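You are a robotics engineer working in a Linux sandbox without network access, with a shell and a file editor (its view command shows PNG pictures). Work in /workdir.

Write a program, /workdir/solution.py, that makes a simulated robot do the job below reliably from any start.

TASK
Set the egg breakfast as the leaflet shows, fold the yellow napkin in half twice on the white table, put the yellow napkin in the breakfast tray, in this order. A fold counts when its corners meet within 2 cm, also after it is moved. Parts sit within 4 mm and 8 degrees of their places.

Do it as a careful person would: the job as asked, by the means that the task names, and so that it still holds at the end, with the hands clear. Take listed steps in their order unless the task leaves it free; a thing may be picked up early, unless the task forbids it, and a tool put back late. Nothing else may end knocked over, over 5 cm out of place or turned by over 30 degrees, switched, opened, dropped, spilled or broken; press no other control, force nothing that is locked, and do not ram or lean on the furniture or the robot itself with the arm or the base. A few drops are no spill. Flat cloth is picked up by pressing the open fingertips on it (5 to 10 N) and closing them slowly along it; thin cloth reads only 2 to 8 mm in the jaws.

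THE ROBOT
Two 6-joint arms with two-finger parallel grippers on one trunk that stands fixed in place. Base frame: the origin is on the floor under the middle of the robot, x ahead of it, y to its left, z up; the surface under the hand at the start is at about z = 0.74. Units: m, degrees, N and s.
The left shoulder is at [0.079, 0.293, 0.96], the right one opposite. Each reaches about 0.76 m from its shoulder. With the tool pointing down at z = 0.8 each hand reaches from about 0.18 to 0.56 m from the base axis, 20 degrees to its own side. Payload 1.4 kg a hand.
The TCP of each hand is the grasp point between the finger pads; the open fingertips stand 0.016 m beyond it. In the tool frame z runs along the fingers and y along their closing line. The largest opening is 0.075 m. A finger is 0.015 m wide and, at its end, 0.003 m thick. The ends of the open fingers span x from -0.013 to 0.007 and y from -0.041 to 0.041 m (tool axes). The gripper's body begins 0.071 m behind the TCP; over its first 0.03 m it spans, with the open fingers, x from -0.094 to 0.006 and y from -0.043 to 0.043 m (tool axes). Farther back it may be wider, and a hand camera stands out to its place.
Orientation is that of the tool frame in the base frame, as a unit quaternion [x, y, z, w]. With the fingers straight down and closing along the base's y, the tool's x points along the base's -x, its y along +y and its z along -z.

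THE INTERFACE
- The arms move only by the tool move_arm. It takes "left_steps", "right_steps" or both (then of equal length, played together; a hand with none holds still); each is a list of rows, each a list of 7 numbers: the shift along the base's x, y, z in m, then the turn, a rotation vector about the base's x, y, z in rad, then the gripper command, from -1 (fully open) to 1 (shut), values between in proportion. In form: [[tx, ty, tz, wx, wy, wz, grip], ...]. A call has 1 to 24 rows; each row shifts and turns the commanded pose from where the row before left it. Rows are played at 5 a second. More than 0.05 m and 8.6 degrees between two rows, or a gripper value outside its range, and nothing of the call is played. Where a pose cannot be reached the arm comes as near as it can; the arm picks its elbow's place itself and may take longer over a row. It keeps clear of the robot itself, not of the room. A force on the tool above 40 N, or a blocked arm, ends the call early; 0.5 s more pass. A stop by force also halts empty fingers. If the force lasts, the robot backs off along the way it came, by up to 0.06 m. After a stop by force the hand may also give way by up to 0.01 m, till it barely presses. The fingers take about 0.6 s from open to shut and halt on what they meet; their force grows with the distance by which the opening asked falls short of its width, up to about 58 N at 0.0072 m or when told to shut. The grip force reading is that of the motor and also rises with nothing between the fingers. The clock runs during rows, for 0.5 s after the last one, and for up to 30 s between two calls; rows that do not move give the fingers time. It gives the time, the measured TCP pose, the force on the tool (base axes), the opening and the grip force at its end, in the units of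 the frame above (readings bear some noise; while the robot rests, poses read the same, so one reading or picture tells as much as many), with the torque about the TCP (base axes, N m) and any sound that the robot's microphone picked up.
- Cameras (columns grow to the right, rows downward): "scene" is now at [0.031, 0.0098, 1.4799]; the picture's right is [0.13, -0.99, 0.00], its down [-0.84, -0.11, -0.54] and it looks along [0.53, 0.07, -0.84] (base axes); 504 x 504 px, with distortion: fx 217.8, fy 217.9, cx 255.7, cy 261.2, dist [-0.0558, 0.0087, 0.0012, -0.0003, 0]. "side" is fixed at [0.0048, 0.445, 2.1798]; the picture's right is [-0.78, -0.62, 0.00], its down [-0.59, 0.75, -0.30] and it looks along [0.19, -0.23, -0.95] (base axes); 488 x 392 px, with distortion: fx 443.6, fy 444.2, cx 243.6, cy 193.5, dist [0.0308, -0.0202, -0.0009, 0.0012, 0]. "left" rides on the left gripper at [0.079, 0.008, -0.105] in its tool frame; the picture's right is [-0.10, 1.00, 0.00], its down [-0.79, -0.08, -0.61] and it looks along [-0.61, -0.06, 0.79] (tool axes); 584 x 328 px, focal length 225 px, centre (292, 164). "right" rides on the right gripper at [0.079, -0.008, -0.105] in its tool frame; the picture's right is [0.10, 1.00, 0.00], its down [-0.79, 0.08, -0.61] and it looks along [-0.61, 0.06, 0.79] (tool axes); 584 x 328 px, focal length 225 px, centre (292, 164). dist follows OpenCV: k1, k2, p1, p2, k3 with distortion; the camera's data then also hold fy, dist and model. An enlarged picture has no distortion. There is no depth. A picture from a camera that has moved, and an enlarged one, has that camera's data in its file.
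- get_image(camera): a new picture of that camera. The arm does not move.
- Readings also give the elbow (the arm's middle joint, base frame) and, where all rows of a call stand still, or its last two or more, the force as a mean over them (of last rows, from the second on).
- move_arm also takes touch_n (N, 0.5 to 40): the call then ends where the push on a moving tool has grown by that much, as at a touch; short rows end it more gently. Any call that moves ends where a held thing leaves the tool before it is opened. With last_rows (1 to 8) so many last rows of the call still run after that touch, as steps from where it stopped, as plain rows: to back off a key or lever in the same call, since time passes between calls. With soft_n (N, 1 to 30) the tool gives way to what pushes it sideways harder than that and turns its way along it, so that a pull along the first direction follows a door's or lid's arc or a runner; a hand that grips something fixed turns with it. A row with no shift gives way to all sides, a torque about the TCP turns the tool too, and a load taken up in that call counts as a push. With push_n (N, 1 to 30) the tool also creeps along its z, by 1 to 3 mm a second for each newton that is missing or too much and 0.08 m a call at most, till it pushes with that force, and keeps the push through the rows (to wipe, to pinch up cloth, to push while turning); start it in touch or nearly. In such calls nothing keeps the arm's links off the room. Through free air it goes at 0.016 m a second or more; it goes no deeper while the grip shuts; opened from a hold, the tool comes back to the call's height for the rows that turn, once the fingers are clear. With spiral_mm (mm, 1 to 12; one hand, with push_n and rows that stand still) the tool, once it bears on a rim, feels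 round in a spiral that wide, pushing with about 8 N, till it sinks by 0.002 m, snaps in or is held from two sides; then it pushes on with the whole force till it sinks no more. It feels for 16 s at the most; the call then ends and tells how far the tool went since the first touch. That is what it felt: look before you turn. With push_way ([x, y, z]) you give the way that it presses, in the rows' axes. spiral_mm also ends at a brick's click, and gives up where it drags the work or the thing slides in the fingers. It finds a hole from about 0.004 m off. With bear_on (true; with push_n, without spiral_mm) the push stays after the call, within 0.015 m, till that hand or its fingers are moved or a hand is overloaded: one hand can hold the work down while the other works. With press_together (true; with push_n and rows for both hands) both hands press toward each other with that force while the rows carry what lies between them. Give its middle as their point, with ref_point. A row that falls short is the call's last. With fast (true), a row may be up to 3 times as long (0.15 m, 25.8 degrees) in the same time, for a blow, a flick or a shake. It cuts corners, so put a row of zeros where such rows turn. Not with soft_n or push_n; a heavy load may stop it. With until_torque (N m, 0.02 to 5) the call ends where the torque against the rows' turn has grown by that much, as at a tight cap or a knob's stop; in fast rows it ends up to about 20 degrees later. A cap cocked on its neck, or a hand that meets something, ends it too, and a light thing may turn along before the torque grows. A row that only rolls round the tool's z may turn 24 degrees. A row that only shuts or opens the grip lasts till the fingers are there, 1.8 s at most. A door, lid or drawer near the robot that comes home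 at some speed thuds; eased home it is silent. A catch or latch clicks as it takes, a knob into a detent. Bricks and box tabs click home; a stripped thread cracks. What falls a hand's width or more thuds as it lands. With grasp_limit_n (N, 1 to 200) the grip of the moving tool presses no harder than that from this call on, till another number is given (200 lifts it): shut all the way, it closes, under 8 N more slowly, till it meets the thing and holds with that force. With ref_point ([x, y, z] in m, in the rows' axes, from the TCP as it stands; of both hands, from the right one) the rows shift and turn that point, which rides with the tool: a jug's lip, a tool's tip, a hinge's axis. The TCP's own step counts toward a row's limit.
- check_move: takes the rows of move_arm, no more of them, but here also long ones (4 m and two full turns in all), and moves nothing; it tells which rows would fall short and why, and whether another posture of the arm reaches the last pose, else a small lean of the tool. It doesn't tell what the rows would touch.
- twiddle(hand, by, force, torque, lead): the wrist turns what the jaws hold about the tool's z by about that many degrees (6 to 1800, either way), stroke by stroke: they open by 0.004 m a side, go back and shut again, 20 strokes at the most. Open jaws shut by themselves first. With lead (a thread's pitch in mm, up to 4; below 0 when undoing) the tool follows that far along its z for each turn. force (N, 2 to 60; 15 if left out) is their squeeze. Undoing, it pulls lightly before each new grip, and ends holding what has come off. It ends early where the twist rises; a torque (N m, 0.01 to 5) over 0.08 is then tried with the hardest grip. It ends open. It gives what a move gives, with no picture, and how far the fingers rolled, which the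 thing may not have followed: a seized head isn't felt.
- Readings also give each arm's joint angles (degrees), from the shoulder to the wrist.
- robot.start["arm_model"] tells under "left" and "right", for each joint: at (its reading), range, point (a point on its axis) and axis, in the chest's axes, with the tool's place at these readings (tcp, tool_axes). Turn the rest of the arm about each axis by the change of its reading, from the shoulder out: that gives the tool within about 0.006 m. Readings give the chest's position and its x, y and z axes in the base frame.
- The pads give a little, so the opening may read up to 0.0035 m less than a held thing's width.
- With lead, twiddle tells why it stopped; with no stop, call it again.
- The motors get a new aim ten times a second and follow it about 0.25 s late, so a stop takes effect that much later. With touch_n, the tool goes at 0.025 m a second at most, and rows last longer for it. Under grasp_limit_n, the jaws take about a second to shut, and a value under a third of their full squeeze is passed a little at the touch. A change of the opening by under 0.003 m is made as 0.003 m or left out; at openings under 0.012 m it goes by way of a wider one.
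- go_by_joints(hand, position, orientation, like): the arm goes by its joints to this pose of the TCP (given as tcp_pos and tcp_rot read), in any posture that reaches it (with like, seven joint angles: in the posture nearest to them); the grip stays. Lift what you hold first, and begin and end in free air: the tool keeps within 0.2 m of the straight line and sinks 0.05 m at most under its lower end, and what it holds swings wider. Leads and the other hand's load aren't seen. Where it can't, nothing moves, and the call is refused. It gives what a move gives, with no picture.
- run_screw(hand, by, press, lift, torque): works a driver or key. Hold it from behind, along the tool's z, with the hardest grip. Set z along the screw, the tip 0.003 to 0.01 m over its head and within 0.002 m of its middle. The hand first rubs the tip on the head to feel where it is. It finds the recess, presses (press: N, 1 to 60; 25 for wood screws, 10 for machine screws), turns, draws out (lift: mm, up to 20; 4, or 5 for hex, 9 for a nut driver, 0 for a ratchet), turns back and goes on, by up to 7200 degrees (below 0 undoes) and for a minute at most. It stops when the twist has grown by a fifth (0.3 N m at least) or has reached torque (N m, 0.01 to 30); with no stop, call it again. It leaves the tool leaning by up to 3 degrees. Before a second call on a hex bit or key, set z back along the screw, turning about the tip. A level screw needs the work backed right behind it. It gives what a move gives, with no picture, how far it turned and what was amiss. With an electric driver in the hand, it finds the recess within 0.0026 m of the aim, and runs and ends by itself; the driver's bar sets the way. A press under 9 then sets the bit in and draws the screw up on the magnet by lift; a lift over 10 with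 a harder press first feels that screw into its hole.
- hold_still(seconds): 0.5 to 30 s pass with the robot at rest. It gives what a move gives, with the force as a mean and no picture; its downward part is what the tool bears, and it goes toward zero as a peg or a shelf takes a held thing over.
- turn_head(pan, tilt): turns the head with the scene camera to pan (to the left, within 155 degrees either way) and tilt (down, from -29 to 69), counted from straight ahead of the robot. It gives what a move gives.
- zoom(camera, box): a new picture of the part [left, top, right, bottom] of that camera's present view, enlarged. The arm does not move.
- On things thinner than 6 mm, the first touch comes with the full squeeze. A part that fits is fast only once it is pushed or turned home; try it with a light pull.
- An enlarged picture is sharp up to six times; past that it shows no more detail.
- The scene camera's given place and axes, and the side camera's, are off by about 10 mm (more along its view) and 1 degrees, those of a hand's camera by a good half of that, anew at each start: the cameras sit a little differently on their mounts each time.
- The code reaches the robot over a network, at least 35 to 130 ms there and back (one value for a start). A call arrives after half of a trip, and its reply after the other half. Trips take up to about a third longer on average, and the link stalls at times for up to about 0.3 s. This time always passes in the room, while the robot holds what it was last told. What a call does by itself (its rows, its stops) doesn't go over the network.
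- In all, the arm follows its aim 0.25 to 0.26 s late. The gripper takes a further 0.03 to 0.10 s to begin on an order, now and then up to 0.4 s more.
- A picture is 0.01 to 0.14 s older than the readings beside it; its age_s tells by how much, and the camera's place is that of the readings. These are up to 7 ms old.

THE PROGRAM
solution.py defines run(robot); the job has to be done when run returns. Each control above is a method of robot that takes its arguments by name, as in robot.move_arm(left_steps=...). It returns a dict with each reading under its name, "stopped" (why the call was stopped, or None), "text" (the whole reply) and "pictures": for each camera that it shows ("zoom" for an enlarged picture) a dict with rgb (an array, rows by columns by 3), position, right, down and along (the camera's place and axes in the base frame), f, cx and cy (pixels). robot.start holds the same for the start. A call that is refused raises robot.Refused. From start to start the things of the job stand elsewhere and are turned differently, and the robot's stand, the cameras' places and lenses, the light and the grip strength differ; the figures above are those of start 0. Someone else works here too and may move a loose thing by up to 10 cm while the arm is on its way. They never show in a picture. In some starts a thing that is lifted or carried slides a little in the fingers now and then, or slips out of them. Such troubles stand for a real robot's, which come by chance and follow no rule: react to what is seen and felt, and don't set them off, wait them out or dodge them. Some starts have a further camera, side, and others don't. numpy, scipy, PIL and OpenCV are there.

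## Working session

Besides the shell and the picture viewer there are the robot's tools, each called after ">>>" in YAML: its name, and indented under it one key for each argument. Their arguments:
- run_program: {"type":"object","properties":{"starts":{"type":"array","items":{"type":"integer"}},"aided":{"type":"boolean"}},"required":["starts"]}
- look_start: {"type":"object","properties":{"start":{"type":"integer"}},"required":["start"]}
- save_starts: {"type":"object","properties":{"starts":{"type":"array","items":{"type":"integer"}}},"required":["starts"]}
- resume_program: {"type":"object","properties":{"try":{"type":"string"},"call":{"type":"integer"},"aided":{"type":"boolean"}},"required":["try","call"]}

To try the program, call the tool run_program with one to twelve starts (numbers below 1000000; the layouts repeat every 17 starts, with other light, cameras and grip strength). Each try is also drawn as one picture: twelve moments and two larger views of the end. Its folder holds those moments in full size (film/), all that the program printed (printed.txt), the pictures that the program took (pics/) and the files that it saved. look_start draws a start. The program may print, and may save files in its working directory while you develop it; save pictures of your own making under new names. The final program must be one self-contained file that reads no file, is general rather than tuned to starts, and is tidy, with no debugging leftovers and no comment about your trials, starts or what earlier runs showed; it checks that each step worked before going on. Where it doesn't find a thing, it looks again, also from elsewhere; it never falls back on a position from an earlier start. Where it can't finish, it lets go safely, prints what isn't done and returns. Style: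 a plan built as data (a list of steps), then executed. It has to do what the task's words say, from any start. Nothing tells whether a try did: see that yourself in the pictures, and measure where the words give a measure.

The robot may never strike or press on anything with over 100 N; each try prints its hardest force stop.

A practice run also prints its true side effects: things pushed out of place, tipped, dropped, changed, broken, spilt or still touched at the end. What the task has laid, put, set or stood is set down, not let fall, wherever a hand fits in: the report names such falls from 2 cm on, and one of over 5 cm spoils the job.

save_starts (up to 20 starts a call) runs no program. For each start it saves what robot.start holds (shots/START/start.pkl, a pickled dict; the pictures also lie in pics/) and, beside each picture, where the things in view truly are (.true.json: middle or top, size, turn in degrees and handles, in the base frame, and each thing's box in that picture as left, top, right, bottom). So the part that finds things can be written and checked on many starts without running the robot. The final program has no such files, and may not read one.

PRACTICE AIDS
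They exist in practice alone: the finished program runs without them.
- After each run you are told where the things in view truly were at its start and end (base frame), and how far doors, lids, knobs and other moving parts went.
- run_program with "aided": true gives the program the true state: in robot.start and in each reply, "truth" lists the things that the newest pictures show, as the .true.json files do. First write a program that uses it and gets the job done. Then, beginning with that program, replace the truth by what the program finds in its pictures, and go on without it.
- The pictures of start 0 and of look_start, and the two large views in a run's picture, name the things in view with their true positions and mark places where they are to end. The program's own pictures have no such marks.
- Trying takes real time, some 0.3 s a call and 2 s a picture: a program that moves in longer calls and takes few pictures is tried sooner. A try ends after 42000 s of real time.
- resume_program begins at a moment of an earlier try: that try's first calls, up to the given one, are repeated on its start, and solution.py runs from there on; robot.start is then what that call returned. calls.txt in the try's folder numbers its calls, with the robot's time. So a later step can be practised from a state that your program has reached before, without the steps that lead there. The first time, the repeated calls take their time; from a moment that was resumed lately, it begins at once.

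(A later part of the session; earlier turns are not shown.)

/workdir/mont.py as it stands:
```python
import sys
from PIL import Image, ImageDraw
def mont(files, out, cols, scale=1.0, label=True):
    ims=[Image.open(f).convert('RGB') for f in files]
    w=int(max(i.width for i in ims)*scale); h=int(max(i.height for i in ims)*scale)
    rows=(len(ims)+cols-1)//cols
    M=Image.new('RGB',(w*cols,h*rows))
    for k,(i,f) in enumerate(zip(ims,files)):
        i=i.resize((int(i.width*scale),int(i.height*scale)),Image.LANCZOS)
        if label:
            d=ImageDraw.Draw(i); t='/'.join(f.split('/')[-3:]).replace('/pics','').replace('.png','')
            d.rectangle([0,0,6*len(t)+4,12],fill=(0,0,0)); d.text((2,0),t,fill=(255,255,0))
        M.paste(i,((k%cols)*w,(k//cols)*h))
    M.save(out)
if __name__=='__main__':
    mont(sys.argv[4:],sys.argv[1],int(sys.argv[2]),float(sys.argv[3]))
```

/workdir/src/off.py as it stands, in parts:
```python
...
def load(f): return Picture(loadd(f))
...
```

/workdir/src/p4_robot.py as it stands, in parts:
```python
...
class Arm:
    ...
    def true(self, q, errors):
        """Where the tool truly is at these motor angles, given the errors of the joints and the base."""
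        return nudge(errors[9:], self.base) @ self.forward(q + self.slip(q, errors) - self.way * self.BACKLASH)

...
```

```bash
cd /workdir && cat src/x_f2.py src/x_f3.py src/e20.py
```

```text
def haul3(c,a,path,thick,wish=None,give=(25,15,60),force=7):
    body=c.body; path=np.c_[path[:,:2],np.full(len(path),TABLE+thick)]; n=len(path)-1; out=unit(flatv(path[-1]-a.base))
    also=[lambda T:(shifted(T,.06*Z+.012*out),4*MM)]; wish=pointing(heading(path[n//2]-a.base)) if wish is None else wish
    A=solve(c,a,path[0],wish,give,also=also,room=12*MM)
    B=solve(c,a,path[-1],A[:3,:3],(15,15,15),also=also,room=12*MM); why=a.why
    A=solve(c,a,path[0],B[:3,:3],(15,15,15),also=also,room=12*MM); a.why+=why
    c.travel({a:shifted(A,.07*Z)},{a:0.}); low=shifted(A,.024*Z); body.move({a:a.line(low,.07)},rest=1); body.settle({a:low},1.5*MM,2)
    touch(c,a,A,Z,TABLE+thick); p0=apply(a.pose,END); path=path+flatv(p0-path[0]); way=unit(path[-1]-path[-2]); end=path[-1].copy(); path[-1]+=2*MM*way
    slide2(c,a,path,A,B,TABLE+thick,force)
    body.robot.say('dragged',mm((end-path[0])[:2]),'err',mm(apply(a.pose,END)-end),st(a)); lift_off(c,a,B[:3,:3])
def grip_keys(c,a,x,h,wide):
    tip=np.array([x,c.left+.009,TABLE+.006]); out=np.array([-.03,.05,0])
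    T=solve(c,a,tip,flat(h,27),(15,25,10),also=[lambda T,z=z:(jaw(shifted(T,z*Z+out),wide),wide) for z in (-.046,.03)])
    return lambda o,z:jaw(put(tip*[1,1,0]+o*out+(TABLE+z*MM)*Z,T[:3,:3],END),wide)
def present(c,a,spot,point,thick,overhang,ahead,h=-47,tol=.004,pitch=32,gain=1.):
    """draws the cloth leftwards until point() overhangs; ends hovering beside it"""
    for k in range(3):
        by=c.left+overhang-point()[1]
        if abs(by)>tol*(k>0 or by<0)+.002*(k==0): p=spot(); by/=gain; haul3(c,a,np.array([p,p+by*Y]),thick,flat(-48,pitch),(15,25,10),4.5); c.moved(p,p+by*Y)
        elif k: break
        K=grip_keys(c,a,point()[0]+ahead,h,.07); c.travel({a:K(1,35)},{a:.07}); c.shots('at edge'); eyes(c,[a],0)
def side_grip2(c,a,x,first,h=-47):
    body=c.body; wide=.07; K=grip_keys(c,a,x,h,wide); why=a.why; low=-24 if first else -40
    body.move(along({a:[a.target,K(1,20),K(1,low),K(.4,low)]},.08),rest=1); body.settle({a:K(.4,low)},2*MM,1); eyes(c,[a],0)
    if first: a.why=why; touch(c,a,K(0,low),Y,c.left,3); a.push=np.zeros(3)
    for clear in (6,11):
        U=against(K(0,low),wide,Y,c.left+clear*MM); up=shifted(U,(6-low)*MM*Z)
        body.move({a:([U,U] if first or clear>6 else a.line(U,.05)+[U])+a.line(up,.05,start=U)},rest=1,free=False); err=a.pose[:3,3]-up[:3,3]
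        if err[2]>-14*MM: break
        body.robot.say('stuck',mm(err))
    else: raise Trouble('stuck')
    eyes(c,[a],0); T=jaw(shifted(up,.002*Z),-wide); shut_on(c,a,T,6); body.robot.say('side grip',why,'err',mm(err),st(a)); c.shots('gripped'); eyes(c,[a],0)
    return .3*MM<a.gap<14*MM
def glide2(c,keys,speed,label=None,rest=0,opening=4*MM):
    """keys: a list of {arm:(point,wish,give)}"""
    last={a:a.target for a in keys[0]}; out={a:[] for a in last}; whys=[]
    for k in keys:
        for a,(P,R,give) in k.items():
            last[a]=solve(c,a,P,R,give,opening,start=last[a],other={b:last[b] for b in last if b is not a}); out[a].append(last[a])
            if a.side=='right' or len(k)==1: whys.append(a.why[a.why.index('x'):-1])
    follow(c,out,speed,label,rest); c.body.robot.say('      keys',whys)
def edge_frame(u): f=unit(np.cross(u,Z)); return np.c_[f,u,np.cross(f,u)]
def hfold4(c,now,O,width,length,tension,apex,way,nu):
    L,R=arms=c.body.arms; robot=c.body.robot; tail=(L.tail+R.tail)/2; half={a:width/2-a.inset+tension/2 for a in arms}; hang=length-tail; h=length/2; f=level(way*DEG); n=np.cross(Z,f); W=rot(way*DEG*Z)
    P0={a:apply(a.target,END) for a in arms}; L0=L.target; O=np.r_[O[:2],TABLE]; u0=unit(P0[L]-P0[R]); span=half[L]+half[R]; soft={L:(15,20,25),R:(45,6,20)}
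    robot.say('holds',[(mm(a.inset),mm(a.tail)) for a in arms],'span',mm(span),mm(norm(P0[L]-P0[R])),'nu',round(np.arcsin(u0@R.target[:3,2])/DEG))
    def key(s,z,flip,flipR,by={}):
        return {a:(O+s*f+z*Z+a.sign*half[a]*n+(a.tail-tail)*(rot(flip*DEG*n)@f)+by.get(a,0),W@(rot(.45*flip*DEG*Y)@flat(-48,27) if a is L else rot(flipR*DEG*Y)@flat(nu,0)),soft[a]) for a in arms}
    top=key(.0,hang+.02,80,25); M0=(P0[L]+P0[R])/2; M1=(top[L][0]+top[R][0])/2; turn=np.cross(u0,n); turn=unit(turn)*np.arccos(u0@n)
    def mix(m,k):
        u=rot(m*turn)@u0; M=M0+[m,m,k]*(M1-M0); d=(norm(P0[L]-P0[R])*(1-m)+span*m-.006)/2
        return {L:(M+d*u,blend(L0,pose(rotation=top[L][1]),m)[:3,:3],soft[L]),R:(M-d*u,edge_frame(u)@rot((90-65*m)*DEG*Y)@flat(nu,0),soft[R])}
    glide2(c,[mix(.12,.16),mix(.35,.42),mix(.6,.68),mix(.82,.88),top],.11,'hung',rest=3); c.shots('hung'); eyes(c,arms,0)
    if min(a.gap for a in arms)<.3*MM: raise Trouble('lost')
    glide2(c,[key(.0,hang,80,25),key(.055,hang-.037,90,25),key(.125,hang-.1,90,20),key(h+.022,apex,90,15)],.08,'laid half'); c.shots('laid half'); eyes(c,arms,0)
    def aim():
        K=now(); lower={L:K[1],R:K[0]}; by={a:np.clip(flatv(lower[a]-O-a.sign*width/2*n),-.06,.06)*(not FAKE) for a in arms}; mean=(by[L]+by[R])/2
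        return {a:by[a]+((mean-by[a])@n)*n for a in arms}
    by=aim(); glide2(c,[key(tail+.135,apex-.008,80,15,by),key(tail+.078,.115,55,20,by),key(tail+.038,.07,30,28,by)],.07,'came back',rest=1); c.shots('came back'); eyes(c,arms,0)
    K=now(); robot.say('by',[mm(v[:2]) for v in by.values()],[mm(v[:2]) for v in aim().values()],'tails',[mm(laid_flat(a,K[j])-flatv(apply(a.pose,END)))[:2] for a,j in ((L,2),(R,3))]); by=aim()
    glide2(c,[key(tail+.017,.04,10,36,by),key(tail+.004,.02,0,40,by),key(tail,.009,0,40,by)],.05,'placed',rest=1); c.shots('placed'); eyes(c,arms,0)
    release(c,R); c.shots('R gone'); release(c,L); c.shots('L gone'); c.park(R)
def fold_over2(c,a,now,flip,apex,K,G):
    """K, G: the corners before the grip and the grip point then"""
    robot=c.body.robot; A,B=K[[1,2]].mean(0),K[[0,3]].mean(0); e=unit(flatv(A-B)); f=np.cross(e,Z); G=flatv(G)+TABLE*Z
    alongside,bite=(G-A)@f,np.hypot((A-G)@e,(A-G)[2]); target=lambda:flatv(now()[[0,3]].mean(0)+alongside*f+bite*e)+TABLE*Z; E=target(); S=norm(G-B); ua=.5+(apex-(S-.168))/norm(E-G)
    robot.say('fold over: along',mm(alongside),'bite',mm(bite),'yaw',round(heading(f)/DEG),'S',mm(S),'ua',round(ua,2))
    key=lambda u,z,s,by=0:{a:(G+u*(E-G)+z*Z+by,rot((36+s*(flip-36))*DEG*f)@flat(-45,0),(15,20,25))}
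    glide2(c,[key(.03,.04,.1),key(.22,.115,.3),key(ua,apex,.55)],.09,'top'); c.shots('top')
    glide2(c,[key(.77,.125,.8),key(.885,.075,.95)],.08,'over',rest=1); c.shots('over'); eyes(c,[a],0)
    by=target()-E; glide2(c,[key(.955,.042,1,by)],.06,'nearly',rest=1); c.shots('nearly'); eyes(c,[a],0); by2=target()-E; robot.say('by',mm(by[:2]),mm(by2[:2])); by=by2
    glide2(c,[key(.99,.024,1,by),key(1,.013,1,by)],.04,'placed',rest=1); c.shots('placed'); eyes(c,[a],0)
    T=a.target; c.body.move({a:[T]*3},{a:[.014]},free=False); P=apply(T,END); out=unit(-e-.35*f)
    glide(c,[{a:(P+b,T[:3,:3])} for b in (.004*Z+.01*out,.004*Z+.036*out,.045*out+.06*Z)],.05,'let go',give=(15,15,15),opening=.014)
def pat(c,a,S,way,thick):
    P=flatv(S)+(TABLE+thick)*Z; up=-.03*way+.035*Z
    T=solve(c,a,P-.012*way,flat(-48,48),(15,25,10),also=[lambda T:(shifted(T,up+.04*Z),4*MM)],room=12*MM); T=against(T,0,Z,TABLE+thick)
    c.travel({a:shifted(T,up+.03*Z)},{a:0.}); c.body.move(along({a:[a.target,shifted(T,up),shifted(T,.008*Z-.002*way)]},.06),rest=1,free=False)
    aims=[]
    for k in (0,.5,1,1,1): a.push=-4*k*Z; aims.append(a.aim_at(T))
    c.body.play({a:aims}); lift_off(c,a,T[:3,:3])
def carry3(c,a,d0,bite,size,pitch,over):
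    """d0: the direction from the held corner to the opposite one"""
    robot=c.body.robot; tray=c.belief.tray; bed=apply(tray,TRAY.BED); T0=a.target; G=apply(T0,END); nu=wrap(heading(T0[:3,2])-heading(d0))/DEG; long=size*2**.5-bite
    h=min((wrap(heading(tray[:3,0])+(45+90*k)*DEG) for k in range(4)),key=lambda h:abs(h+45*DEG)); d=level(h); far=bed+size*.707*d; soft=(40,12,15)
    turned=lambda d,p:rot(heading(d)*Z)@rot(p*DEG*Y)@flat(nu,0); key=lambda s,z,p:{a:(far-s*d+z*Z,turned(d,p),soft)}; up=lambda s,z,p:{a:(G+s*d0+z*Z,turned(d0,p),soft)}
    robot.say('carry: nu',round(nu),'bite',mm(bite),'way',round(h/DEG))
    glide2(c,[up(.005,.04,32),up(.04,.125,42),up(.1,long+.005,pitch),up(.12,long+.05,pitch)],.09,'lifted',rest=2); c.shots('lifted'); eyes(c,[a],0)
    if a.gap<.3*MM: raise Trouble('lost')
    s=.012-over
    while a.margin(put(far-s*d+(long+.03)*Z,flat(heading(far-s*d-a.base)/DEG,12),END))<6*DEG and s<.07: s+=.005
    robot.say('reach',mm(s))
    glide2(c,[{a:((G+.12*d0+far-s*d)/2*[1,1,0]+(TABLE+long+.055)*Z,turned(d+d0,pitch),soft)},key(s,long+.03,pitch)],.12,'over bed',rest=3); c.shots('over bed')
    glide2(c,[key(s,long-.005,pitch),key(max(s+.025,.05-over),long-.035,pitch),key(.115-over,long-.095,pitch)],.06,'half laid'); c.shots('half laid')
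    glide2(c,[key(long-.045-over/2,.07,45),key(long-.012,.034,45),key(long,.018,45)],.06,'laid',rest=1); c.shots('laid'); eyes(c,[a],0)
    T=a.target; c.body.move({a:[jaw(T,o) for o in (.004,.008,.008)]},{a:[.018]},free=False); P=apply(jaw(T,.008),END)
    glide(c,[{a:(P+b,T[:3,:3])} for b in (-.012*d+.006*Z,-.03*d+.016*Z,-.04*d+.07*Z)],.05,'let go',give=(15,15,15),opening=.018)
    c.park(a); c.belief.look(None,apply(tray,box(-.16,.16,-.2,.2,0,.02))); c.shots('IN TRAY'); robot.say('bed',mm(apply(inv(tray),corners(robot))-TRAY.BED).round().tolist(),'tray',robot.truth['breakfast tray'][0]['centre'])
def free_napkin(c,K,by):
    L,R=c.body.arms; body=c.body; tray=c.belief.tray; out=tray[:3,0]*np.sign(tray[1,0]); f=np.cross(out,Z); P=tray[:3,3]+(TRAY.HALF[0]-TRAY.WALL/2)*out-.05*f+.011*Z
    T=solve(c,R,P,pointing(heading(f),20*DEG),(6,40,4),.04,also=[lambda T:(shifted(T,.06*Z),.04)],room=2*MM); why=R.why
    c.travel({R:shifted(T,.06*Z)},{R:.04}); low=shifted(T,.025*Z); body.move({R:R.line(low,.07)},rest=1); body.settle({R:low},1*MM,2); eyes(c,[R],0)
    body.move({R:R.line(T,.05)},rest=1); body.grip(R,0,4); body.grip(R,0,2); body.robot.say('rim',why,st(R)); eyes(c,[R],0)
    R.push=2*Z; body.move({R:R.line(shifted(T,.014*Z),.04)},rest=2,free=False); body.robot.say('raised',st(R)); c.shots('raised'); body.robot.say(body.robot.truth['breakfast tray'][0])
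    p=K.mean(0)+.06*Y+.03*X; haul3(c,L,np.array([p,p+by*Y]),2*MM); c.moved(p,p+by*Y); c.shots('freed')
    R.push=np.zeros(3); body.move({R:R.line(T,.04)},rest=1,free=False); body.grip(R,.04,3); body.move({R:R.line(shifted(T,.06*Z),.07)},free=False); c.park(R); c.shots('lowered'); body.robot.say(body.robot.truth['breakfast tray'][0])
def free_napkin(c,K,by):
    L,R=c.body.arms; body=c.body; tray=c.belief.tray; out=tray[:3,0]*np.sign(tray[1,0]); f=np.cross(out,Z); P=tray[:3,3]+(TRAY.HALF[0]-TRAY.WALL/2)*out-.01*f+.011*Z
    T=solve(c,R,P,pointing(heading(f),20*DEG),(5,40,2),.035,also=[lambda T:(shifted(T,.06*Z),.035)],room=2*MM); why=R.why
    c.travel({R:shifted(T,.06*Z)},{R:.035}); low=shifted(T,.025*Z); body.move({R:R.line(low,.07)},rest=1); body.settle({R:low},1*MM,2); eyes(c,[R],0)
    body.move({R:R.line(T,.05)},rest=1); body.grip(R,0,4); body.grip(R,0,2); body.robot.say('rim',why,st(R)); eyes(c,[R],0)
    U=nudge(np.r_[0,0,0,.015/.24*f],tray[:3,3]-TRAY.HALF[0]*out)@T
    R.push=2*Z; body.move({R:R.line(U,.04)},rest=2,free=False); body.robot.say('raised',st(R)); c.shots('raised'); body.robot.say(body.robot.truth['breakfast tray'][0]); eyes(c,[R],0)
    p=K.mean(0)+.11*Y; haul3(c,L,np.array([p,p+by*Y]),2*MM); c.moved(p,p+by*Y); c.shots('freed')
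    R.push=np.zeros(3); body.move({R:R.line(T,.04)},rest=1,free=False); body.grip(R,.035,3); body.move({R:R.line(shifted(T,.06*Z),.07)},free=False); c.park(L,R); c.shots('lowered'); body.robot.say(body.robot.truth['breakfast tray'][0])
def hfold5(c,now,O,width,length,tension,apex,way,nu,tight):
    L,R=arms=c.body.arms; robot=c.body.robot; tail=(L.tail+R.tail)/2; half={a:width/2-a.inset+tension/2 for a in arms}; hang=length-tail; h=length/2; f=level(way*DEG); n=np.cross(Z,f); W=rot(way*DEG*Z)
    P0={a:apply(a.target,END) for a in arms}; L0=L.target; O=np.r_[O[:2],TABLE]; u0=unit(P0[L]-P0[R]); span=half[L]+half[R]; soft={L:(15,20,25),R:(45,6,20)}
    robot.say('holds',[(mm(a.inset),mm(a.tail)) for a in arms],'span',mm(span),mm(norm(P0[L]-P0[R])),'nu',round(np.arcsin(u0@R.target[:3,2])/DEG))
    def key(s,z,flip,flipR,by={}):
        return {a:(O+s*f+z*Z+a.sign*half[a]*n+(a.tail-tail)*(rot(flip*DEG*n)@f)+by.get(a,0),W@(rot(.45*flip*DEG*Y)@flat(-48,27) if a is L else rot(flipR*DEG*Y)@flat(nu,0)),soft[a]) for a in arms}
    back=.045 if c.left>.44 else .065; top=key(-back,hang+.02,80,25); M0=(P0[L]+P0[R])/2; M1=(top[L][0]+top[R][0])/2; turn=np.cross(u0,n); turn=unit(turn)*np.arccos(u0@n)
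    def mix(m,k):
        u=rot(m*turn)@u0; M=M0+[m*k,m,k]*(M1-M0); d=(norm(P0[L]-P0[R])*(1-m)+span*m-.006)/2
        return {L:(M+d*u,blend(L0,pose(rotation=top[L][1]),m)[:3,:3],soft[L]),R:(M-d*u,edge_frame(u)@rot((90-65*m)*DEG*Y)@flat(nu,0),soft[R])}
    glide2(c,[mix(.12,.16),mix(.35,.42),mix(.6,.68),mix(.82,.88),top],.11,'hung',rest=3); c.shots('hung'); eyes(c,arms,0)
    if min(a.gap for a in arms)<.3*MM: raise Trouble('lost')
    glide2(c,[key(.01-back,hang-.005,80,25),key(.085-back,hang-.04,90,25),key(.125,hang-.075,90,20)],.08,'drawn'); c.shots('drawn')
    glide2(c,[key(.165,.22,90,18),key(h+.015,apex,90,15)],.08,'laid half'); c.shots('laid half'); eyes(c,arms,0)
    def aim():
        K=now(); lower={L:K[1],R:K[0]}; by={a:np.clip(flatv(lower[a]-O-a.sign*width/2*n),-.06,.06)*(not FAKE) for a in arms}; mean=(by[L]+by[R])/2
        return {a:by[a]+((mean-by[a])@n)*n for a in arms}
    d=lambda old,new:tail+(old+tight*(new-old))*MM
    by=aim(); glide2(c,[key(d(135,115),apex-.01,80,15,by),key(d(78,52),.115,55,20,by),key(d(38,21),.07,30,28,by)],.07,'came back',rest=1); c.shots('came back'); eyes(c,arms,0)
    K=now(); robot.say('by',[mm(v[:2]) for v in by.values()],[mm(v[:2]) for v in aim().values()],'tails',[mm(laid_flat(a,K[j])-flatv(apply(a.pose,END)))[:2] for a,j in ((L,2),(R,3))]); by=aim()
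    glide2(c,[key(d(17,6),.04,10,36,by),key(tail-.003,.021,0,40,by),key(tail-.007,.012,0,40,by)],.05,'placed',rest=1); c.shots('placed'); eyes(c,arms,0)
    release(c,R,up=.014); c.shots('R gone'); release(c,L); c.shots('L gone'); c.park(L,R)
def fold_over3(c,a,now,flip,apex,K,G,tight):
    robot=c.body.robot; A,B=K[[1,2]].mean(0),K[[0,3]].mean(0); e=unit(flatv(A-B)); f=np.cross(e,Z); G=flatv(G)+TABLE*Z
    alongside,bite=(G-A)@f,np.hypot((A-G)@e,(A-G)[2]); target=lambda:flatv(now()[[0,3]].mean(0)+(alongside-.003)*f+bite*e)+TABLE*Z; E=target(); S=norm(G-B); ua=.5+(apex-(S-.168))/norm(E-G)
    robot.say('fold over: along',mm(alongside),'bite',mm(bite),'yaw',round(heading(f)/DEG),'S',mm(S),'ua',round(ua,2))
    key=lambda u,z,s,by=0:{a:(G+u*(E-G)+z*Z+by,rot((36+s*(flip-36))*DEG*f)@flat(-45,0),(15,20,25))}; u=lambda old,new:1-(old+tight*(new-old))*MM/norm(E-G)
    glide2(c,[key(.03,.04,.1),key(.22,.115,.3),key(ua,apex,.55)],.09,'top'); c.shots('top')
    glide2(c,[key(u(105,85),.16,.68),key(u(72,45),.125,.8),key(u(36,15),.075,.95)],.08,'over',rest=1); c.shots('over'); eyes(c,[a],0)
    by=target()-E; glide2(c,[key(u(14,2),.042,1,by)],.06,'nearly',rest=1); c.shots('nearly'); eyes(c,[a],0); by2=target()-E; robot.say('by',mm(by[:2]),mm(by2[:2])); by=by2
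    glide2(c,[key(1.01,.026,1,by),key(1.015,.016,1,by)],.04,'placed',rest=1); c.shots('placed'); eyes(c,[a],0)
    T=a.target; c.body.move({a:[T]*3},{a:[.014]},free=False); P=apply(T,END); out=unit(-e-.35*f)
    glide(c,[{a:(P+b,T[:3,:3])} for b in (.005*Z+.01*out,.007*Z+.036*out,.045*out+.06*Z)],.05,'let go',give=(15,15,15),opening=.014)
def twirl(c,a,P,angle,by,thick,wide=.06,force=6):
    body=c.body; P=np.r_[P[:2],TABLE+thick]; best=None; way=[(0,0),(.33,0),(.67,0),(1,0),(1,.5),(1,1)]
    for end in (-80,-65,-95,-50):
        keys=[]; J=((end+85)/25)**2; whys=[]
        for t,s in way:
            T=solve(c,a,P+s*by,pointing(end*DEG-angle*(1-t)),(1,25,1),wide,start=None,also=[lambda T:(shifted(T,.05*Z),wide)]*(t==0 or s==1),room=12*MM); J+=float(a.why.split('J')[1][:-1]); keys.append(T); whys.append(a.why[a.why.index('x'):-1])
        if best is None or J<best[0]: best=J,keys,end,whys
        if J<3: break
    J,keys,end,whys=best; A=keys[0]; body.robot.say('twirl',round(angle/DEG),end,whys)
    c.travel({a:shifted(A,.06*Z)},{a:wide}); low=shifted(A,.026*Z); body.move({a:a.line(low,.07)},rest=1); body.settle({a:low},1.5*MM,2)
    touch(c,a,A,Z,TABLE+thick); aims=[]; last=apply(A,END)
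    for T in along({a:keys},.075)[a]:
        p=apply(T,END); step=flatv(p-last); last=p; a.push=-force*Z+.25*force*unit(step)*(norm(step)>MM); aims.append(a.aim_at(against(T,wide,Z,TABLE+thick)))
    body.play({a:aims+aims[-1:]*2}); body.robot.say('twirled',st(a),mm(a.pose[:3,3]-keys[-1][:3,3]),(rotvec(a.pose@inv(keys[-1]))/DEG).round(1)); eyes(c,[a],0); lift_off(c,a,keys[-1][:3,:3])
@recorded
def run(robot):
    n=[1,3,4,5,6,9,10,13,14,16,0,2,7,8,11,12,15].index(layout(robot))
    off=np.array([(.17,.13,.25),(.15,.11,.27)][n%2]); s0,pitch=.042,36; tension=.002; apex=[.172,.182][n//3%2]; flip=145; apex2=[.175,.188][n//2%2]; hp=[45,60,30][n//2%3]; t1=[.7,1.,1.3][n%3]; t2=[1.,1.3,.7][n//4%3]; mid=[.055,.067][n%2]; patting=n%4==0
    robot.say('variant',off,'apex',apex,apex2,'tight',t1,t2,'mid',mid,'hp',hp,patting); c=prepare(robot); leaflet(c); L,R=c.body.arms; fake=[corners(robot)]; now=lambda:fake[0] if FAKE else corners(robot); T1=2*MM
    robot.data=[]; look=c.belief.look
    def keep(*k):
        p=look(*k)
        if p: robot.data.append(dict(call=len(robot.log)-1,camera=p.pose,arms=[a.pose for a in (L,R)],gaps=[a.gap for a in (L,R)],K=corners(robot),x=c.belief.x.copy()))
        return p
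    c.belief.look=keep
    def moved(p,q): fake[0]=moved_by(fake[0],p,q) if norm(fake[0][0]-fake[0][2])>.4 else fake[0]+q-p
    c.moved=moved
    def axes(K): return unit(flatv(K[2]-K[3]+K[1]-K[0])),unit(flatv(K[1]-K[2]+K[0]-K[3]))
    c.park(L); c.shots('start'); K=now(); width,length=norm(K[2]-K[3]),norm(K[1]-K[2]); e,f=axes(K); xs=.345 if c.left<.38 else .325
    gap=(np.abs(apply(inv(c.belief.tray),K[0]+np.linspace(0,1,30)[:,None]*(K[3]-K[0]))[:,:2])-TRAY.HALF).max(1).min()
    if gap<3*MM:
        free_napkin(c,K,.018-gap); c.belief.put_tray(true_pose(robot.truth['breakfast tray'][0]),1*MM,.3*DEG); K=now(); e,f=axes(K)
    def spot(): K=now(); e,f=axes(K); return K[2]+.06*f-.052*e
    p=spot(); N=moved_by(K,p,p+(c.left+.031-K[2,1])*Y)
    if N[2,0]<xs-.006 or N[3,0]<.31 or abs(heading(axes(N)[1])+3*DEG)>7*DEG:
        Q=np.c_[K[[2,3,0,1],:2],np.full(4,TABLE)]; spots=[Q[0]-s*e+t*f for s in np.arange(.035,width-.03,.025) for t in np.arange(.035,length-.03,.025)]
        J,path,w,b=plan2(c,Q,np.array([max(xs,min(K[2,0],.36)),c.left-.012,TABLE]),wrap(4*DEG-heading(f)),spots); robot.say('plan',f'J{J:.1f} turn {w/DEG:.0f} bulge {b}',mm(path[0]-Q[0]),mm(path[-1]-path[0]))
        haul3(c,L,path,T1); fake[0]=apply(pose(path[-1],rot(w*Z))@pose(-path[0]),K); c.shots('brought'); K=now()
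    for attempt in range(2):
        present(c,L,spot,lambda:now()[2],T1,.030,.021,gain=1.12); K=now()
        if attempt==0:
            T=solve(c,R,flatv(K[3])+[.035,.04,TABLE+T1],flat(40,pitch+10,0),(10,10,8),also=[lambda T:(shifted(T,.05*Z),4*MM)])
            c.travel({R:shifted(T,.05*Z)},{R:0.}); low=shifted(T,.028*Z); c.body.move({R:R.line(low,.07)},rest=1); c.body.settle({R:low},1.5*MM,2); touch(c,R,T,Z,TABLE+T1,3.5); lift_off(c,R,T[:3,:3],.07); K=now()
        if side_grip2(c,L,K[2,0]+.021,True): break
        back_out(c,L,[.03*Y+.01*Z,.04*Y+.07*Z])
    else: return
    K=now(); G=apply(L.pose,END); e,f=axes(K); d=norm(K[2]-G); D=unit(flatv(K[2]-G))*d; L.inset,L.tail=D@e,-D@f; robot.say('L holds',mm(K[2]-G))
    goal=np.r_[K[3,:2],TABLE]+unit(off)*(width-L.inset)
    glide(c,[{L:(G+[s,s,h]*(goal-G),flat(-48,27+28*h))} for s,h in ((.06,.25),(.4,.7),(1,1))],.09,'sail',rest=2); c.shots('sail')
    way=heading(off)/DEG+3
    for s in (s0,s0+.018):
        K3=now()[3]; rise=unit(off); P=K3+np.array([.010,.036,.038])*(K3[2]<TABLE+.012)*.045/.055+rise*(s-.045*(K3[2]<TABLE+.012))
        if straddle(c,R,P,way,pitch,.022): break
        back_out(c,R,[-.05*R.target[:3,2]],.07)
    else: return
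    K3=now()[3]; D=(K3-apply(R.pose,END))@R.pose[:3,:3]; robot.say('R holds (tool)',mm(D)); c.shots('both'); R.tail=.02; R.inset=np.sqrt(max(norm(D)**2-.02**2,.02**2)) if not FAKE else s
    nu=np.arcsin(unit(apply(L.target,END)-apply(R.target,END))@R.target[:3,2])/DEG+4
    O=np.array([.365,c.left-.2]); hfold5(c,now,O,width,length,tension,apex,4 if c.left>.44 else 0,nu,t1); c.shots('FOLD 1')
    fake[0]=np.r_[O,TABLE]+np.array([[0,-.175,0],[0,.175,0],[0,.175,0],[0,-.175,0]]); K=now()
    if max(norm(K[1]-K[2]),norm(K[0]-K[3]))>.06: c.park(L); c.shots('end'); return
    def strip(): K=now(); e=unit(flatv(K[1]+K[2]-K[0]-K[3])); return K,e,np.cross(e,Z)
    def spot(): K,e,f=strip(); return K[[1,2]].mean(0)+.07*f-.05*e
    def point(): K,e,f=strip(); A=K[[1,2]].mean(0); return A+mid*f+.6*abs((K[1]-K[2])@e)/2*e
    for attempt in range(2):
        present(c,L,spot,point,2*T1,.029,0); K=now()
        if side_grip2(c,L,point()[0],False): break
        back_out(c,L,[.03*Y+.01*Z,.04*Y+.07*Z])
    else: return
    K,e,f=strip(); fold_over3(c,L,now,flip,apex2,K,apply(L.pose,END),t2); c.shots('gone'); fake[0]=K[[0,0,0,0]]; K=now(); S=K.mean(0); d=unit(e+f)
    if max(norm(k-S) for k in K)>.05: c.park(L); c.shots('end'); return
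    if patting: pat(c,L,S,-d,4*T1)
    c.park(L); c.shots('FOLD 2'); K=now(); S=flatv(K.mean(0))+TABLE*Z; size=.17
    P=S+.07*f+.1*e; w=wrap(-65*DEG-heading(d)); S2=P+rot(w*Z)@(S-P); by=np.array([np.clip(xs+.03-S2[0],-.04,.04),min(.1,c.left-.035-S2[1]),0]); robot.say('expect',mm(S2+by))
    twirl(c,L,P,w,by,4*T1); fake[0]=apply(pose(P+by,rot(w*Z))@pose(-P),K); c.park(L); c.shots('turned'); d=rot(w*Z)@d
    if norm(flatv(now().mean(0)-S2-by))>.06: return
    def point(): K=now(); return K.mean(0)+.6*(K[:,1].max()-K[:,1].mean())*Y
    for attempt in range(2):
        present(c,L,lambda:now().mean(0)+.062*d,point,4*T1,.033,0,pitch=40); S=now().mean(0)
        if side_grip2(c,L,S[0]+.022*d[0]/-d[1],False): break
        back_out(c,L,[.03*Y+.01*Z,.04*Y+.07*Z])
    else: return
    carry3(c,L,d,norm(now().mean(0)-apply(L.pose,END)),size,hp,[0,.015][n%2])
```

```bash
cd /workdir
ls runs/008_start0/pics | head -50; cat runs/008_start0/log.txt | head -30; cat src/e6.py src/e5.py; cat tmp/lab.py; cat tmp/fake.py | head -70
```

```text
000_left.json
000_left.png
000_right.json
000_right.png
000_scene.json
000_scene.png
000_side.json
000_side.png
004_zoom.json
004_zoom.png
005_zoom.json
005_zoom.png
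006_zoom.json
006_zoom.png
007_zoom.json
007_zoom.png
008_zoom.json
008_zoom.png
009_zoom.json
009_zoom.png
010_zoom.json
010_zoom.png
011_zoom.json
011_zoom.png
012_zoom.json
012_zoom.png
013_zoom.json
013_zoom.png
014_zoom.json
014_zoom.png
015_zoom.json
015_zoom.png
018_left.json
018_left.png
020_left.json
020_left.png
023_left.json
023_left.png
025_left.json
025_left.png
028_left.json
028_left.png
030_left.json
030_left.png
036_right.json
036_right.png
038_right.json
038_right.png
041_right.json
041_right.png
VIEWS=[(0,25,0,.33),(35,15,-15,.30),(-35,30,15,.28),(0,45,0,.30),(-20,0,-10,.27),(50,35,10,.25)]
@recorded
def run(robot):
    c=Cell(robot); body=c.body; b=c.belief
    body.park(*body.arms)
    b.look(None,box(.22,.72,-.72,.55))
    T=true_pose(robot.truth['breakfast tray'][0]); x,y=T[:2,3]
    p=b.look(None,apply(T,box(-.145,.145,-.2,.2,0,.02)))
    b.put_tray(T,20*MM)
    f=b.see_tray(None,[p],30*MM); robot.say('scene',f and (f.support,mm(f.x)))
    b.look(None,box(.22,.70,y-.62,y-.13,TABLE,TABLE+.06))
    b.look(None,box(.2,.68,y+.08,y+.56))
    b.look(None,box(.76,.82,y-.27,y+.27,TABLE,TABLE+.28))
    for n,ts in list(robot.truth.items()):
        if n in ('breakfast tray','yellow napkin','egg cup tray','white table'): continue
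        for t in ts:
            b.look(None,np.array(t['centre'])+box(-.03,.03,-.03,.03,-.03,.03))
    for a in body.arms:
        c.calibrate(a,VIEWS); body.park(a)
        robot.say(np.degrees(a.errors),mm(b.x[b.MOUNT[a.side]]),np.degrees(a.lag).T.ravel())
    robot.say('tray err',mm(motion(b.tray@inv(T),T[:3,3])),mm(b.x[:6]))
    print('.\n'*30)
def hz(h,s,p,half):
    c=h.call('get_image',camera=s)['pictures'][s] if s not in h.__dict__ else h.__dict__[s]
    h.__dict__[s]=c
    u,v,z=project(c,p); w=half*c['f']/z
    u=np.clip(u,w*584/328,584-w*584/328); v=np.clip(v,w,328-w)
    h.call('zoom',camera=s,box=[int(u-w*584/328),int(v-w),int(u+w*584/328),int(v+w)])
def run(robot):
    h=H(robot)
    h.go(left=([0.25,0.55,0.98],tool_R(45,0)),right=([0.40,-0.48,0.93],tool_R(0,40)))
    def view(p,R,targets):
        h.go(right=(p,R),hold=1,show=False); h.__dict__.pop('right',None)
        for t,w in targets: hz(h,'right',t,w)
    view([0.42,-0.47,0.83],tool_R(15,58),[([0.43,-0.41,0.761],0.042),([0.511,-0.377,0.768],0.045),([0.561,-0.292,0.772],0.05),([0.412,-0.222,0.765],0.045)])
    h.go(right=([0.42,-0.4,0.92],tool_R(10,40)),show=False)
    view([0.38,-0.26,0.84],tool_R(5,35),[([0.331,-0.255,0.756],0.045)])
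    view([0.31,-0.26,0.82],tool_R(0,0),[([0.331,-0.255,0.756],0.045)])
    view([0.33,-0.25,0.85],tool_R(80,30),[([0.331,-0.255,0.756],0.045)])
    view([0.52,-0.24,0.86],tool_R(5,55),[([0.487,-0.223,0.776],0.045),([0.562,-0.225,0.772],0.045),([0.487,-0.292,0.75],0.035)])
    h.go(right=([0.50,-0.05,0.88],tool_R(20,40)),show=False)
    view([0.58,-0.03,0.80],tool_R(5,42),[([0.595,-0.07,0.75],0.045),([0.545,-0.03,0.755],0.03)])
    view([0.52,-0.03,0.82],tool_R(30,15),[([0.595,-0.04,0.75],0.06),([0.545,-0.03,0.755],0.03)])
    view([0.52,-0.03,0.81],tool_R(75,25),[([0.595,-0.04,0.75],0.06),([0.545,-0.03,0.755],0.03)])
    h.save()
# python3 tmp/lab.py RUN scale cols "label1,label2" starts...   scene zooms by label (label:n = n-th such); label+L / label+R = next hand picture
import sys,re,pickle,glob,cv2,numpy as np
run,scale,cols,labels=sys.argv[1],float(sys.argv[2]),int(sys.argv[3]),sys.argv[4].split(','); ims=[]
for s in sys.argv[5:]:
    d=f'runs/{run}_start{s}'; log=pickle.load(open(d+'/log.pkl','rb')); files=sorted(glob.glob(d+'/pics/*.png')); nums=sorted({int(f.split('/')[-1].split('_')[0]) for f in files})
    ks=[k for k,l in enumerate(log) if l[2].get('pictures')]; num=dict(zip(ks,nums)) if len(ks)==len(nums) else dict(zip(ks[::-1],nums[::-1]))
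    lines=open(d+'/log.txt').read().split('\n')
    for lab in labels:
        m=re.match(r'([^:+<]+)(?::(\d+))?(?:([+<])([LR])(\d*))?$',lab); name,n,way,hand,skip=m.groups(); n=int(n or 0); skip=int(skip or 0)
        hit=[int(l[1:].split()[0]) for l in lines if re.search(r'\] +'+re.escape(name)+r' \[\[',l)] or [int(l[1:].split()[0]) for l in lines if '] '+name in l]
        im=None
        if len(hit)>n:
            k=hit[n]; cam='zoom'
            if hand:
                cam=dict(L='left',R='right')[hand]; c=[j for j in ks if cam in log[j][2]['pictures'] and (j>k if way=='+' else j<=k)]; c=c if way=='+' else c[::-1]; k=c[skip] if len(c)>skip else None
            if k in num:
                im=cv2.imread(f'{d}/pics/{num[k]:03d}_{cam}.png')
        if im is None: im=np.zeros((8,8,3),np.uint8)
        else:
            if hand: im=im[:,40:544]
            im=cv2.resize(im,None,fx=scale,fy=scale,interpolation=cv2.INTER_AREA if scale<=1 else cv2.INTER_CUBIC); cv2.putText(im,f'{s} {lab} {num[k]}',(2,12),0,.45,(0,0,255),1)
        ims.append(im)
rows=[ims[i:i+cols] for i in range(0,len(ims),cols)]; w=max(i.shape[1] for i in ims); M=[]
for r in rows:
    R=np.zeros((max(i.shape[0] for i in r),cols*w,3),np.uint8)
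    for k,i in enumerate(r): R[:i.shape[0],k*w:k*w+i.shape[1]]=i
    M.append(R)
cv2.imwrite('tmp/m.png',np.vstack(M))
# dry run with a fake robot: ideal kinematics, no pictures
import sys
exec(open('src/off.py').read()); exec(open('src/dev.py').read()); exec(open('src/x_cloth.py').read()); exec(open('src/x_face.py').read()); exec(open('src/x_cone.py').read()); exec(open('src/x_two.py').read()); exec(open('src/x_fold.py').read()); exec(open('src/x_f2.py').read()); exec(open('src/x_f3.py').read()); exec(open(sys.argv[1]).read())
import os
class Fake:
    class Refused(Exception): pass
    def __init__(s,i):
        s.start=pickle.load(open(f'shots/{i}/start.pkl','rb')); tr=json.load(open(f'shots/{i}/pics/000_scene.true.json')); s.start['truth']=tr if isinstance(tr,list) else tr['things']
        s.T={a:pose(s.start[a+'_tcp_pos'],Rotation.from_quat(s.start[a+'_tcp_rot']).as_matrix()) for a in ('left','right')}; s.t=0
    def move_arm(s,left_steps=(),right_steps=(),**k):
        r=dict(stopped=None,text='')
        for a,rows in (('left',left_steps),('right',right_steps)):
            for w in rows: s.T[a]=nudge(np.array(w[:6]),s.T[a][:3,3])@s.T[a]
            r.update({a+'_tcp_pos':s.T[a][:3,3],a+'_tcp_rot':Rotation.from_matrix(s.T[a][:3,:3]).as_quat(),a+'_finger_gap':.002,a+'_wrist_force':[0,0,0],a+'_gripper_force':0})
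        s.t+=.2*max(len(left_steps),len(right_steps))+.5; r['t']=s.t
        return r
def setup(robot,sides):
    c=Cell(robot); c.belief.put_tray(true_pose(robot.truth['breakfast tray'][0])); c.park(*c.body.arms); return c
def shot(*a): pass
Arm.give=lambda s,q:np.zeros(6)
Belief.look=lambda *a:None
FAKE=True
Arm.learn=lambda s,b:None
Arm.FRICTION=Arm.FRICTION*1e-3
for i in map(int,sys.argv[2:]):
    f=Fake(i); os.chdir('tmp'); run(f); os.chdir('..'); print(i,open('tmp/log.txt').read()[-int(os.environ.get('N',300)):])cat: runs/008_start0/log.txt: No such file or directory
```

View /workdir/start0/pics/000_scene.png

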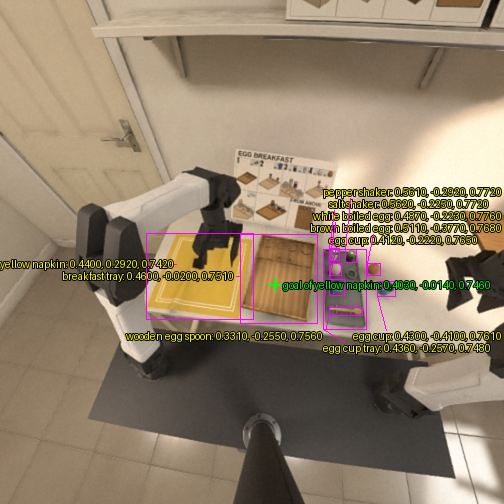

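```bash
cd /workdir && python3 mont.py tmp/m.png 3 1 runs/008_start0/pics/006_zoom.png runs/008_start1/pics/006_zoom.png runs/008_start2/pics/006_zoom.png runs/008_start3/pics/006_zoom.png runs/008_start4/pics/006_zoom.png runs/008_start5/pics/006_zoom.png; python3 mont.py tmp/m2.png 2 1.5 runs/008_start0/pics/008_zoom.png runs/008_start3/pics/008_zoom.png; ls runs/007_start0/pics | wc -l
```

```text
56
```

View /workdir/tmp/m.png

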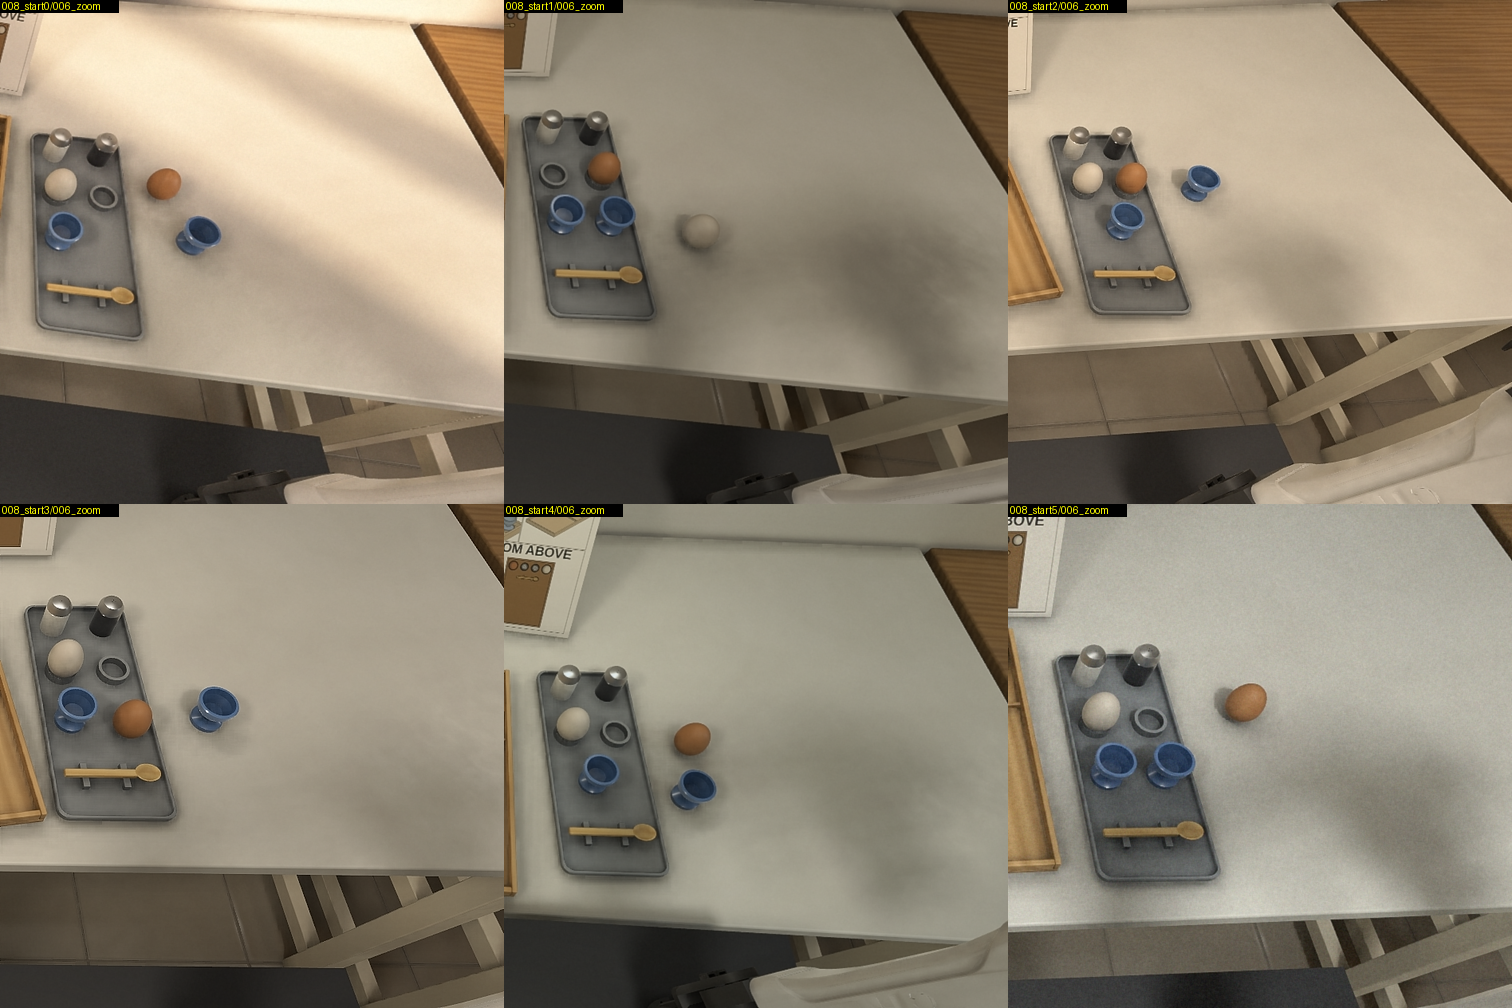

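View /workdir/tmp/m2.png

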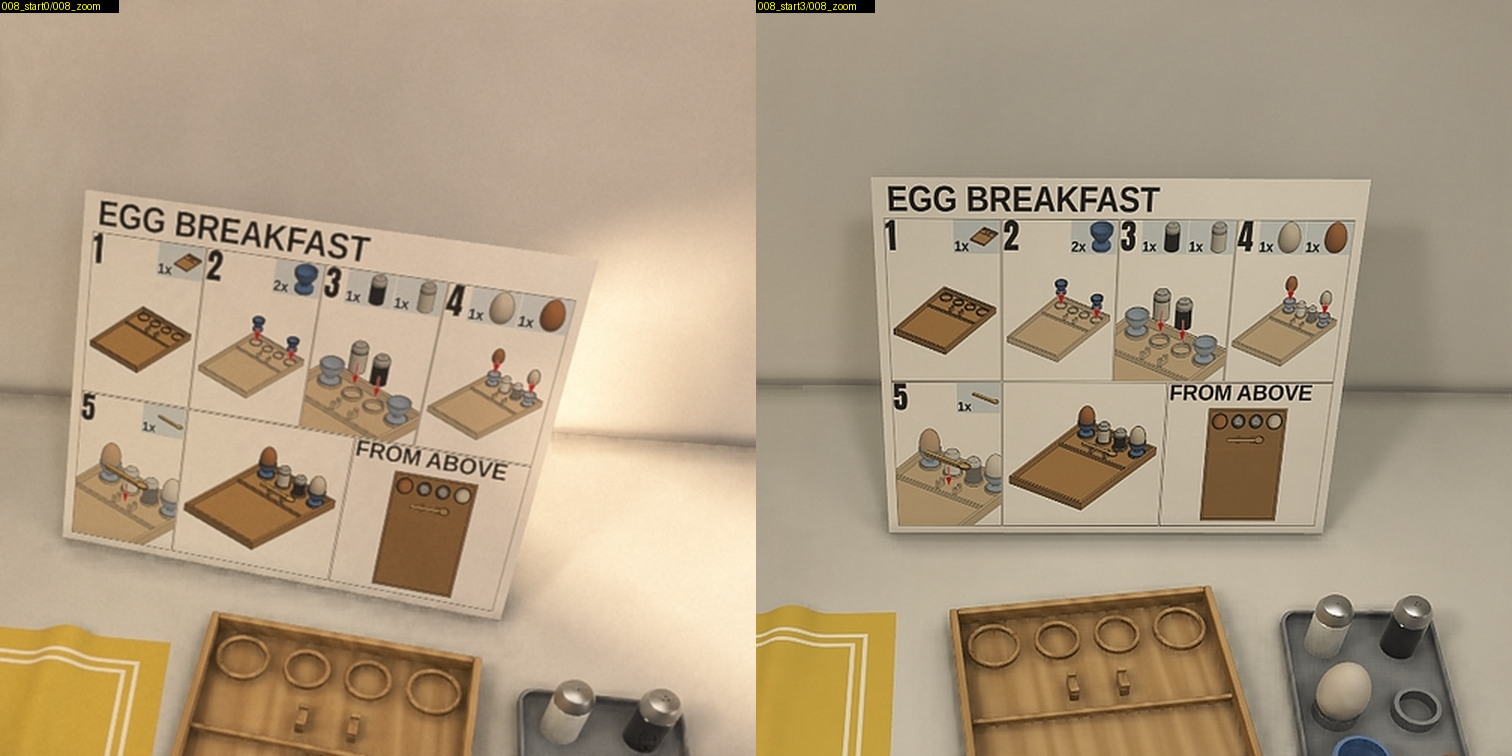

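```bash
cd /workdir && ls runs/007_start0/pics/*.png | xargs -n1 basename | tr '\n' ' '; python3 mont.py tmp/m.png 3 0.9 $(ls runs/007_start0/pics/*zoom.png | head -18); python3 - <<'E'
import json,glob
import numpy as np
for i in range(17):
    tr=json.load(open(f'shots/{i}/pics/000_scene.true.json')); tr=tr if isinstance(tr,list) else tr['things']
    g=[t for t in tr if t['name']=='egg cup tray'][0]; a=np.radians(g['yaw']); R=np.array([[np.cos(a),np.sin(a)],[-np.sin(a),np.cos(a)]])
    out=[]
    for t in tr:
        if t['name'] in('egg cup','brown boiled egg','white boiled egg','salt shaker','pepper shaker','wooden egg spoon'):
            p=R@(np.array(t['centre'][:2])-g['centre'][:2]); out.append(f"{t['name'][:5].replace('egg c','cup')}({p[0]*1e3:.0f},{p[1]*1e3:.0f},{(t['centre'][2]-.74)*1e3:.0f}"+(f",t{t['tilt']:.0f}" if t.get('tilt',0)>3 else '')+")")
    print(i,np.round(g['centre'][:2],2),round(g['yaw']),' '.join(out))
E
```

```text
000_left.png 000_right.png 000_scene.png 000_side.png 003_right.png 004_zoom.png 005_zoom.png 006_zoom.png 008_zoom.png 011_right.png 012_zoom.png 015_right.png 016_zoom.png 018_right.png 019_zoom.png 022_right.png 023_zoom.png 024_zoom.png 025_zoom.png 028_right.png 029_zoom.png 030_zoom.png 033_right.png 034_zoom.png 035_zoom.png 037_right.png 038_zoom.png 039_zoom.png 0 [ 0.44 -0.26] -91 cup(-35,-25,25) brown(119,77,28) cup(153,-3,21) white(-35,50,36) salt (-34,125,32) peppe(33,126,32) woode(-0,-105,16)
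1 [ 0.46 -0.26] -87 cup(-33,-24,25) brown(35,50,36) cup(35,-25,25) white(150,-41,28) salt (-35,125,32) peppe(34,125,32) woode(2,-104,16)
2 [ 0.49 -0.41] -94 cup(144,48,21) brown(35,51,36) cup(5,-25,25) white(-34,50,36) salt (-34,125,32) peppe(34,126,32) woode(1,-105,16)
3 [ 0.51 -0.31] -90 cup(-34,-25,25) brown(34,-38,32) cup(140,-19,21) white(-34,50,36) salt (-34,125,32) peppe(34,125,32) woode(1,-105,16)
4 [ 0.41 -0.3 ] -89 cup(-9,-27,25) brown(134,37,28) cup(117,-43,21) white(-34,51,36) salt (-35,126,32) peppe(33,125,32) woode(1,-105,16)
5 [ 0.45 -0.35] -91 cup(-35,-25,25) brown(153,64,28) cup(33,-25,25) white(-34,50,36) salt (-33,125,32) peppe(35,125,32) woode(-0,-105,16)
6 [ 0.46 -0.41] -90 cup(127,24,21) brown(34,50,36) cup(-20,-51,25) white(119,-51,28) salt (-34,125,32) peppe(34,125,32) woode(-0,-105,16)
7 [ 0.46 -0.36] -90 cup(107,39,21) brown(34,50,36) cup(6,-33,25) white(-34,50,36) salt (-34,125,32) peppe(34,125,32) woode(1,-105,16)
8 [ 0.44 -0.28] -81 cup(-34,-24,25) brown(111,50,23,t76) cup(34,-25,25) white(-34,51,36) salt (-34,126,32) peppe(34,125,32) woode(-0,-104,16)
9 [ 0.52 -0.36] -89 cup(-42,-7,25) brown(121,-72,28) cup(34,-26,25) white(125,26,28) salt (-34,125,32) peppe(34,124,32) woode(-1,-105,16)
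10 [ 0.51 -0.45] -89 cup(-33,-25,25) brown(138,50,28) cup(152,-59,21) white(25,4,32) salt (-35,125,32) peppe(33,125,32) woode(2,-105,16)
11 [ 0.41 -0.31] -87 cup(-41,-17,25) brown(140,-64,28) cup(34,-25,25) white(152,6,28) salt (-34,125,32) peppe(35,125,32) woode(0,-105,16)
12 [ 0.46 -0.36] -91 cup(-45,-39,25) brown(34,50,36) cup(136,-21,21) white(27,-19,32) salt (-34,124,32) peppe(34,125,32) woode(1,-105,16)
13 [ 0.4  -0.35] -92 cup(-33,-48,25) brown(161,-13,28) cup(109,57,21) white(-34,50,36) salt (-34,125,32) peppe(34,125,32) woode(1,-105,16)
14 [ 0.46 -0.31] -90 cup(42,-53,25) brown(-3,-60,25,t100) cup(131,42,21) white(146,-30,28) salt (-34,125,32) peppe(34,125,32) woode(1,-105,16)
15 [ 0.39 -0.36] -89 cup(-33,-24,25) brown(103,60,28) cup(95,-29,21) white(-33,51,36) salt (-34,126,32) peppe(34,125,32) woode(0,-105,16)
16 [ 0.46 -0.46] -90 cup(46,-19,25) brown(34,50,36) cup(154,20,21) white(-34,50,36) salt (-34,125,32) peppe(34,125,32) woode(1,-105,16)
```

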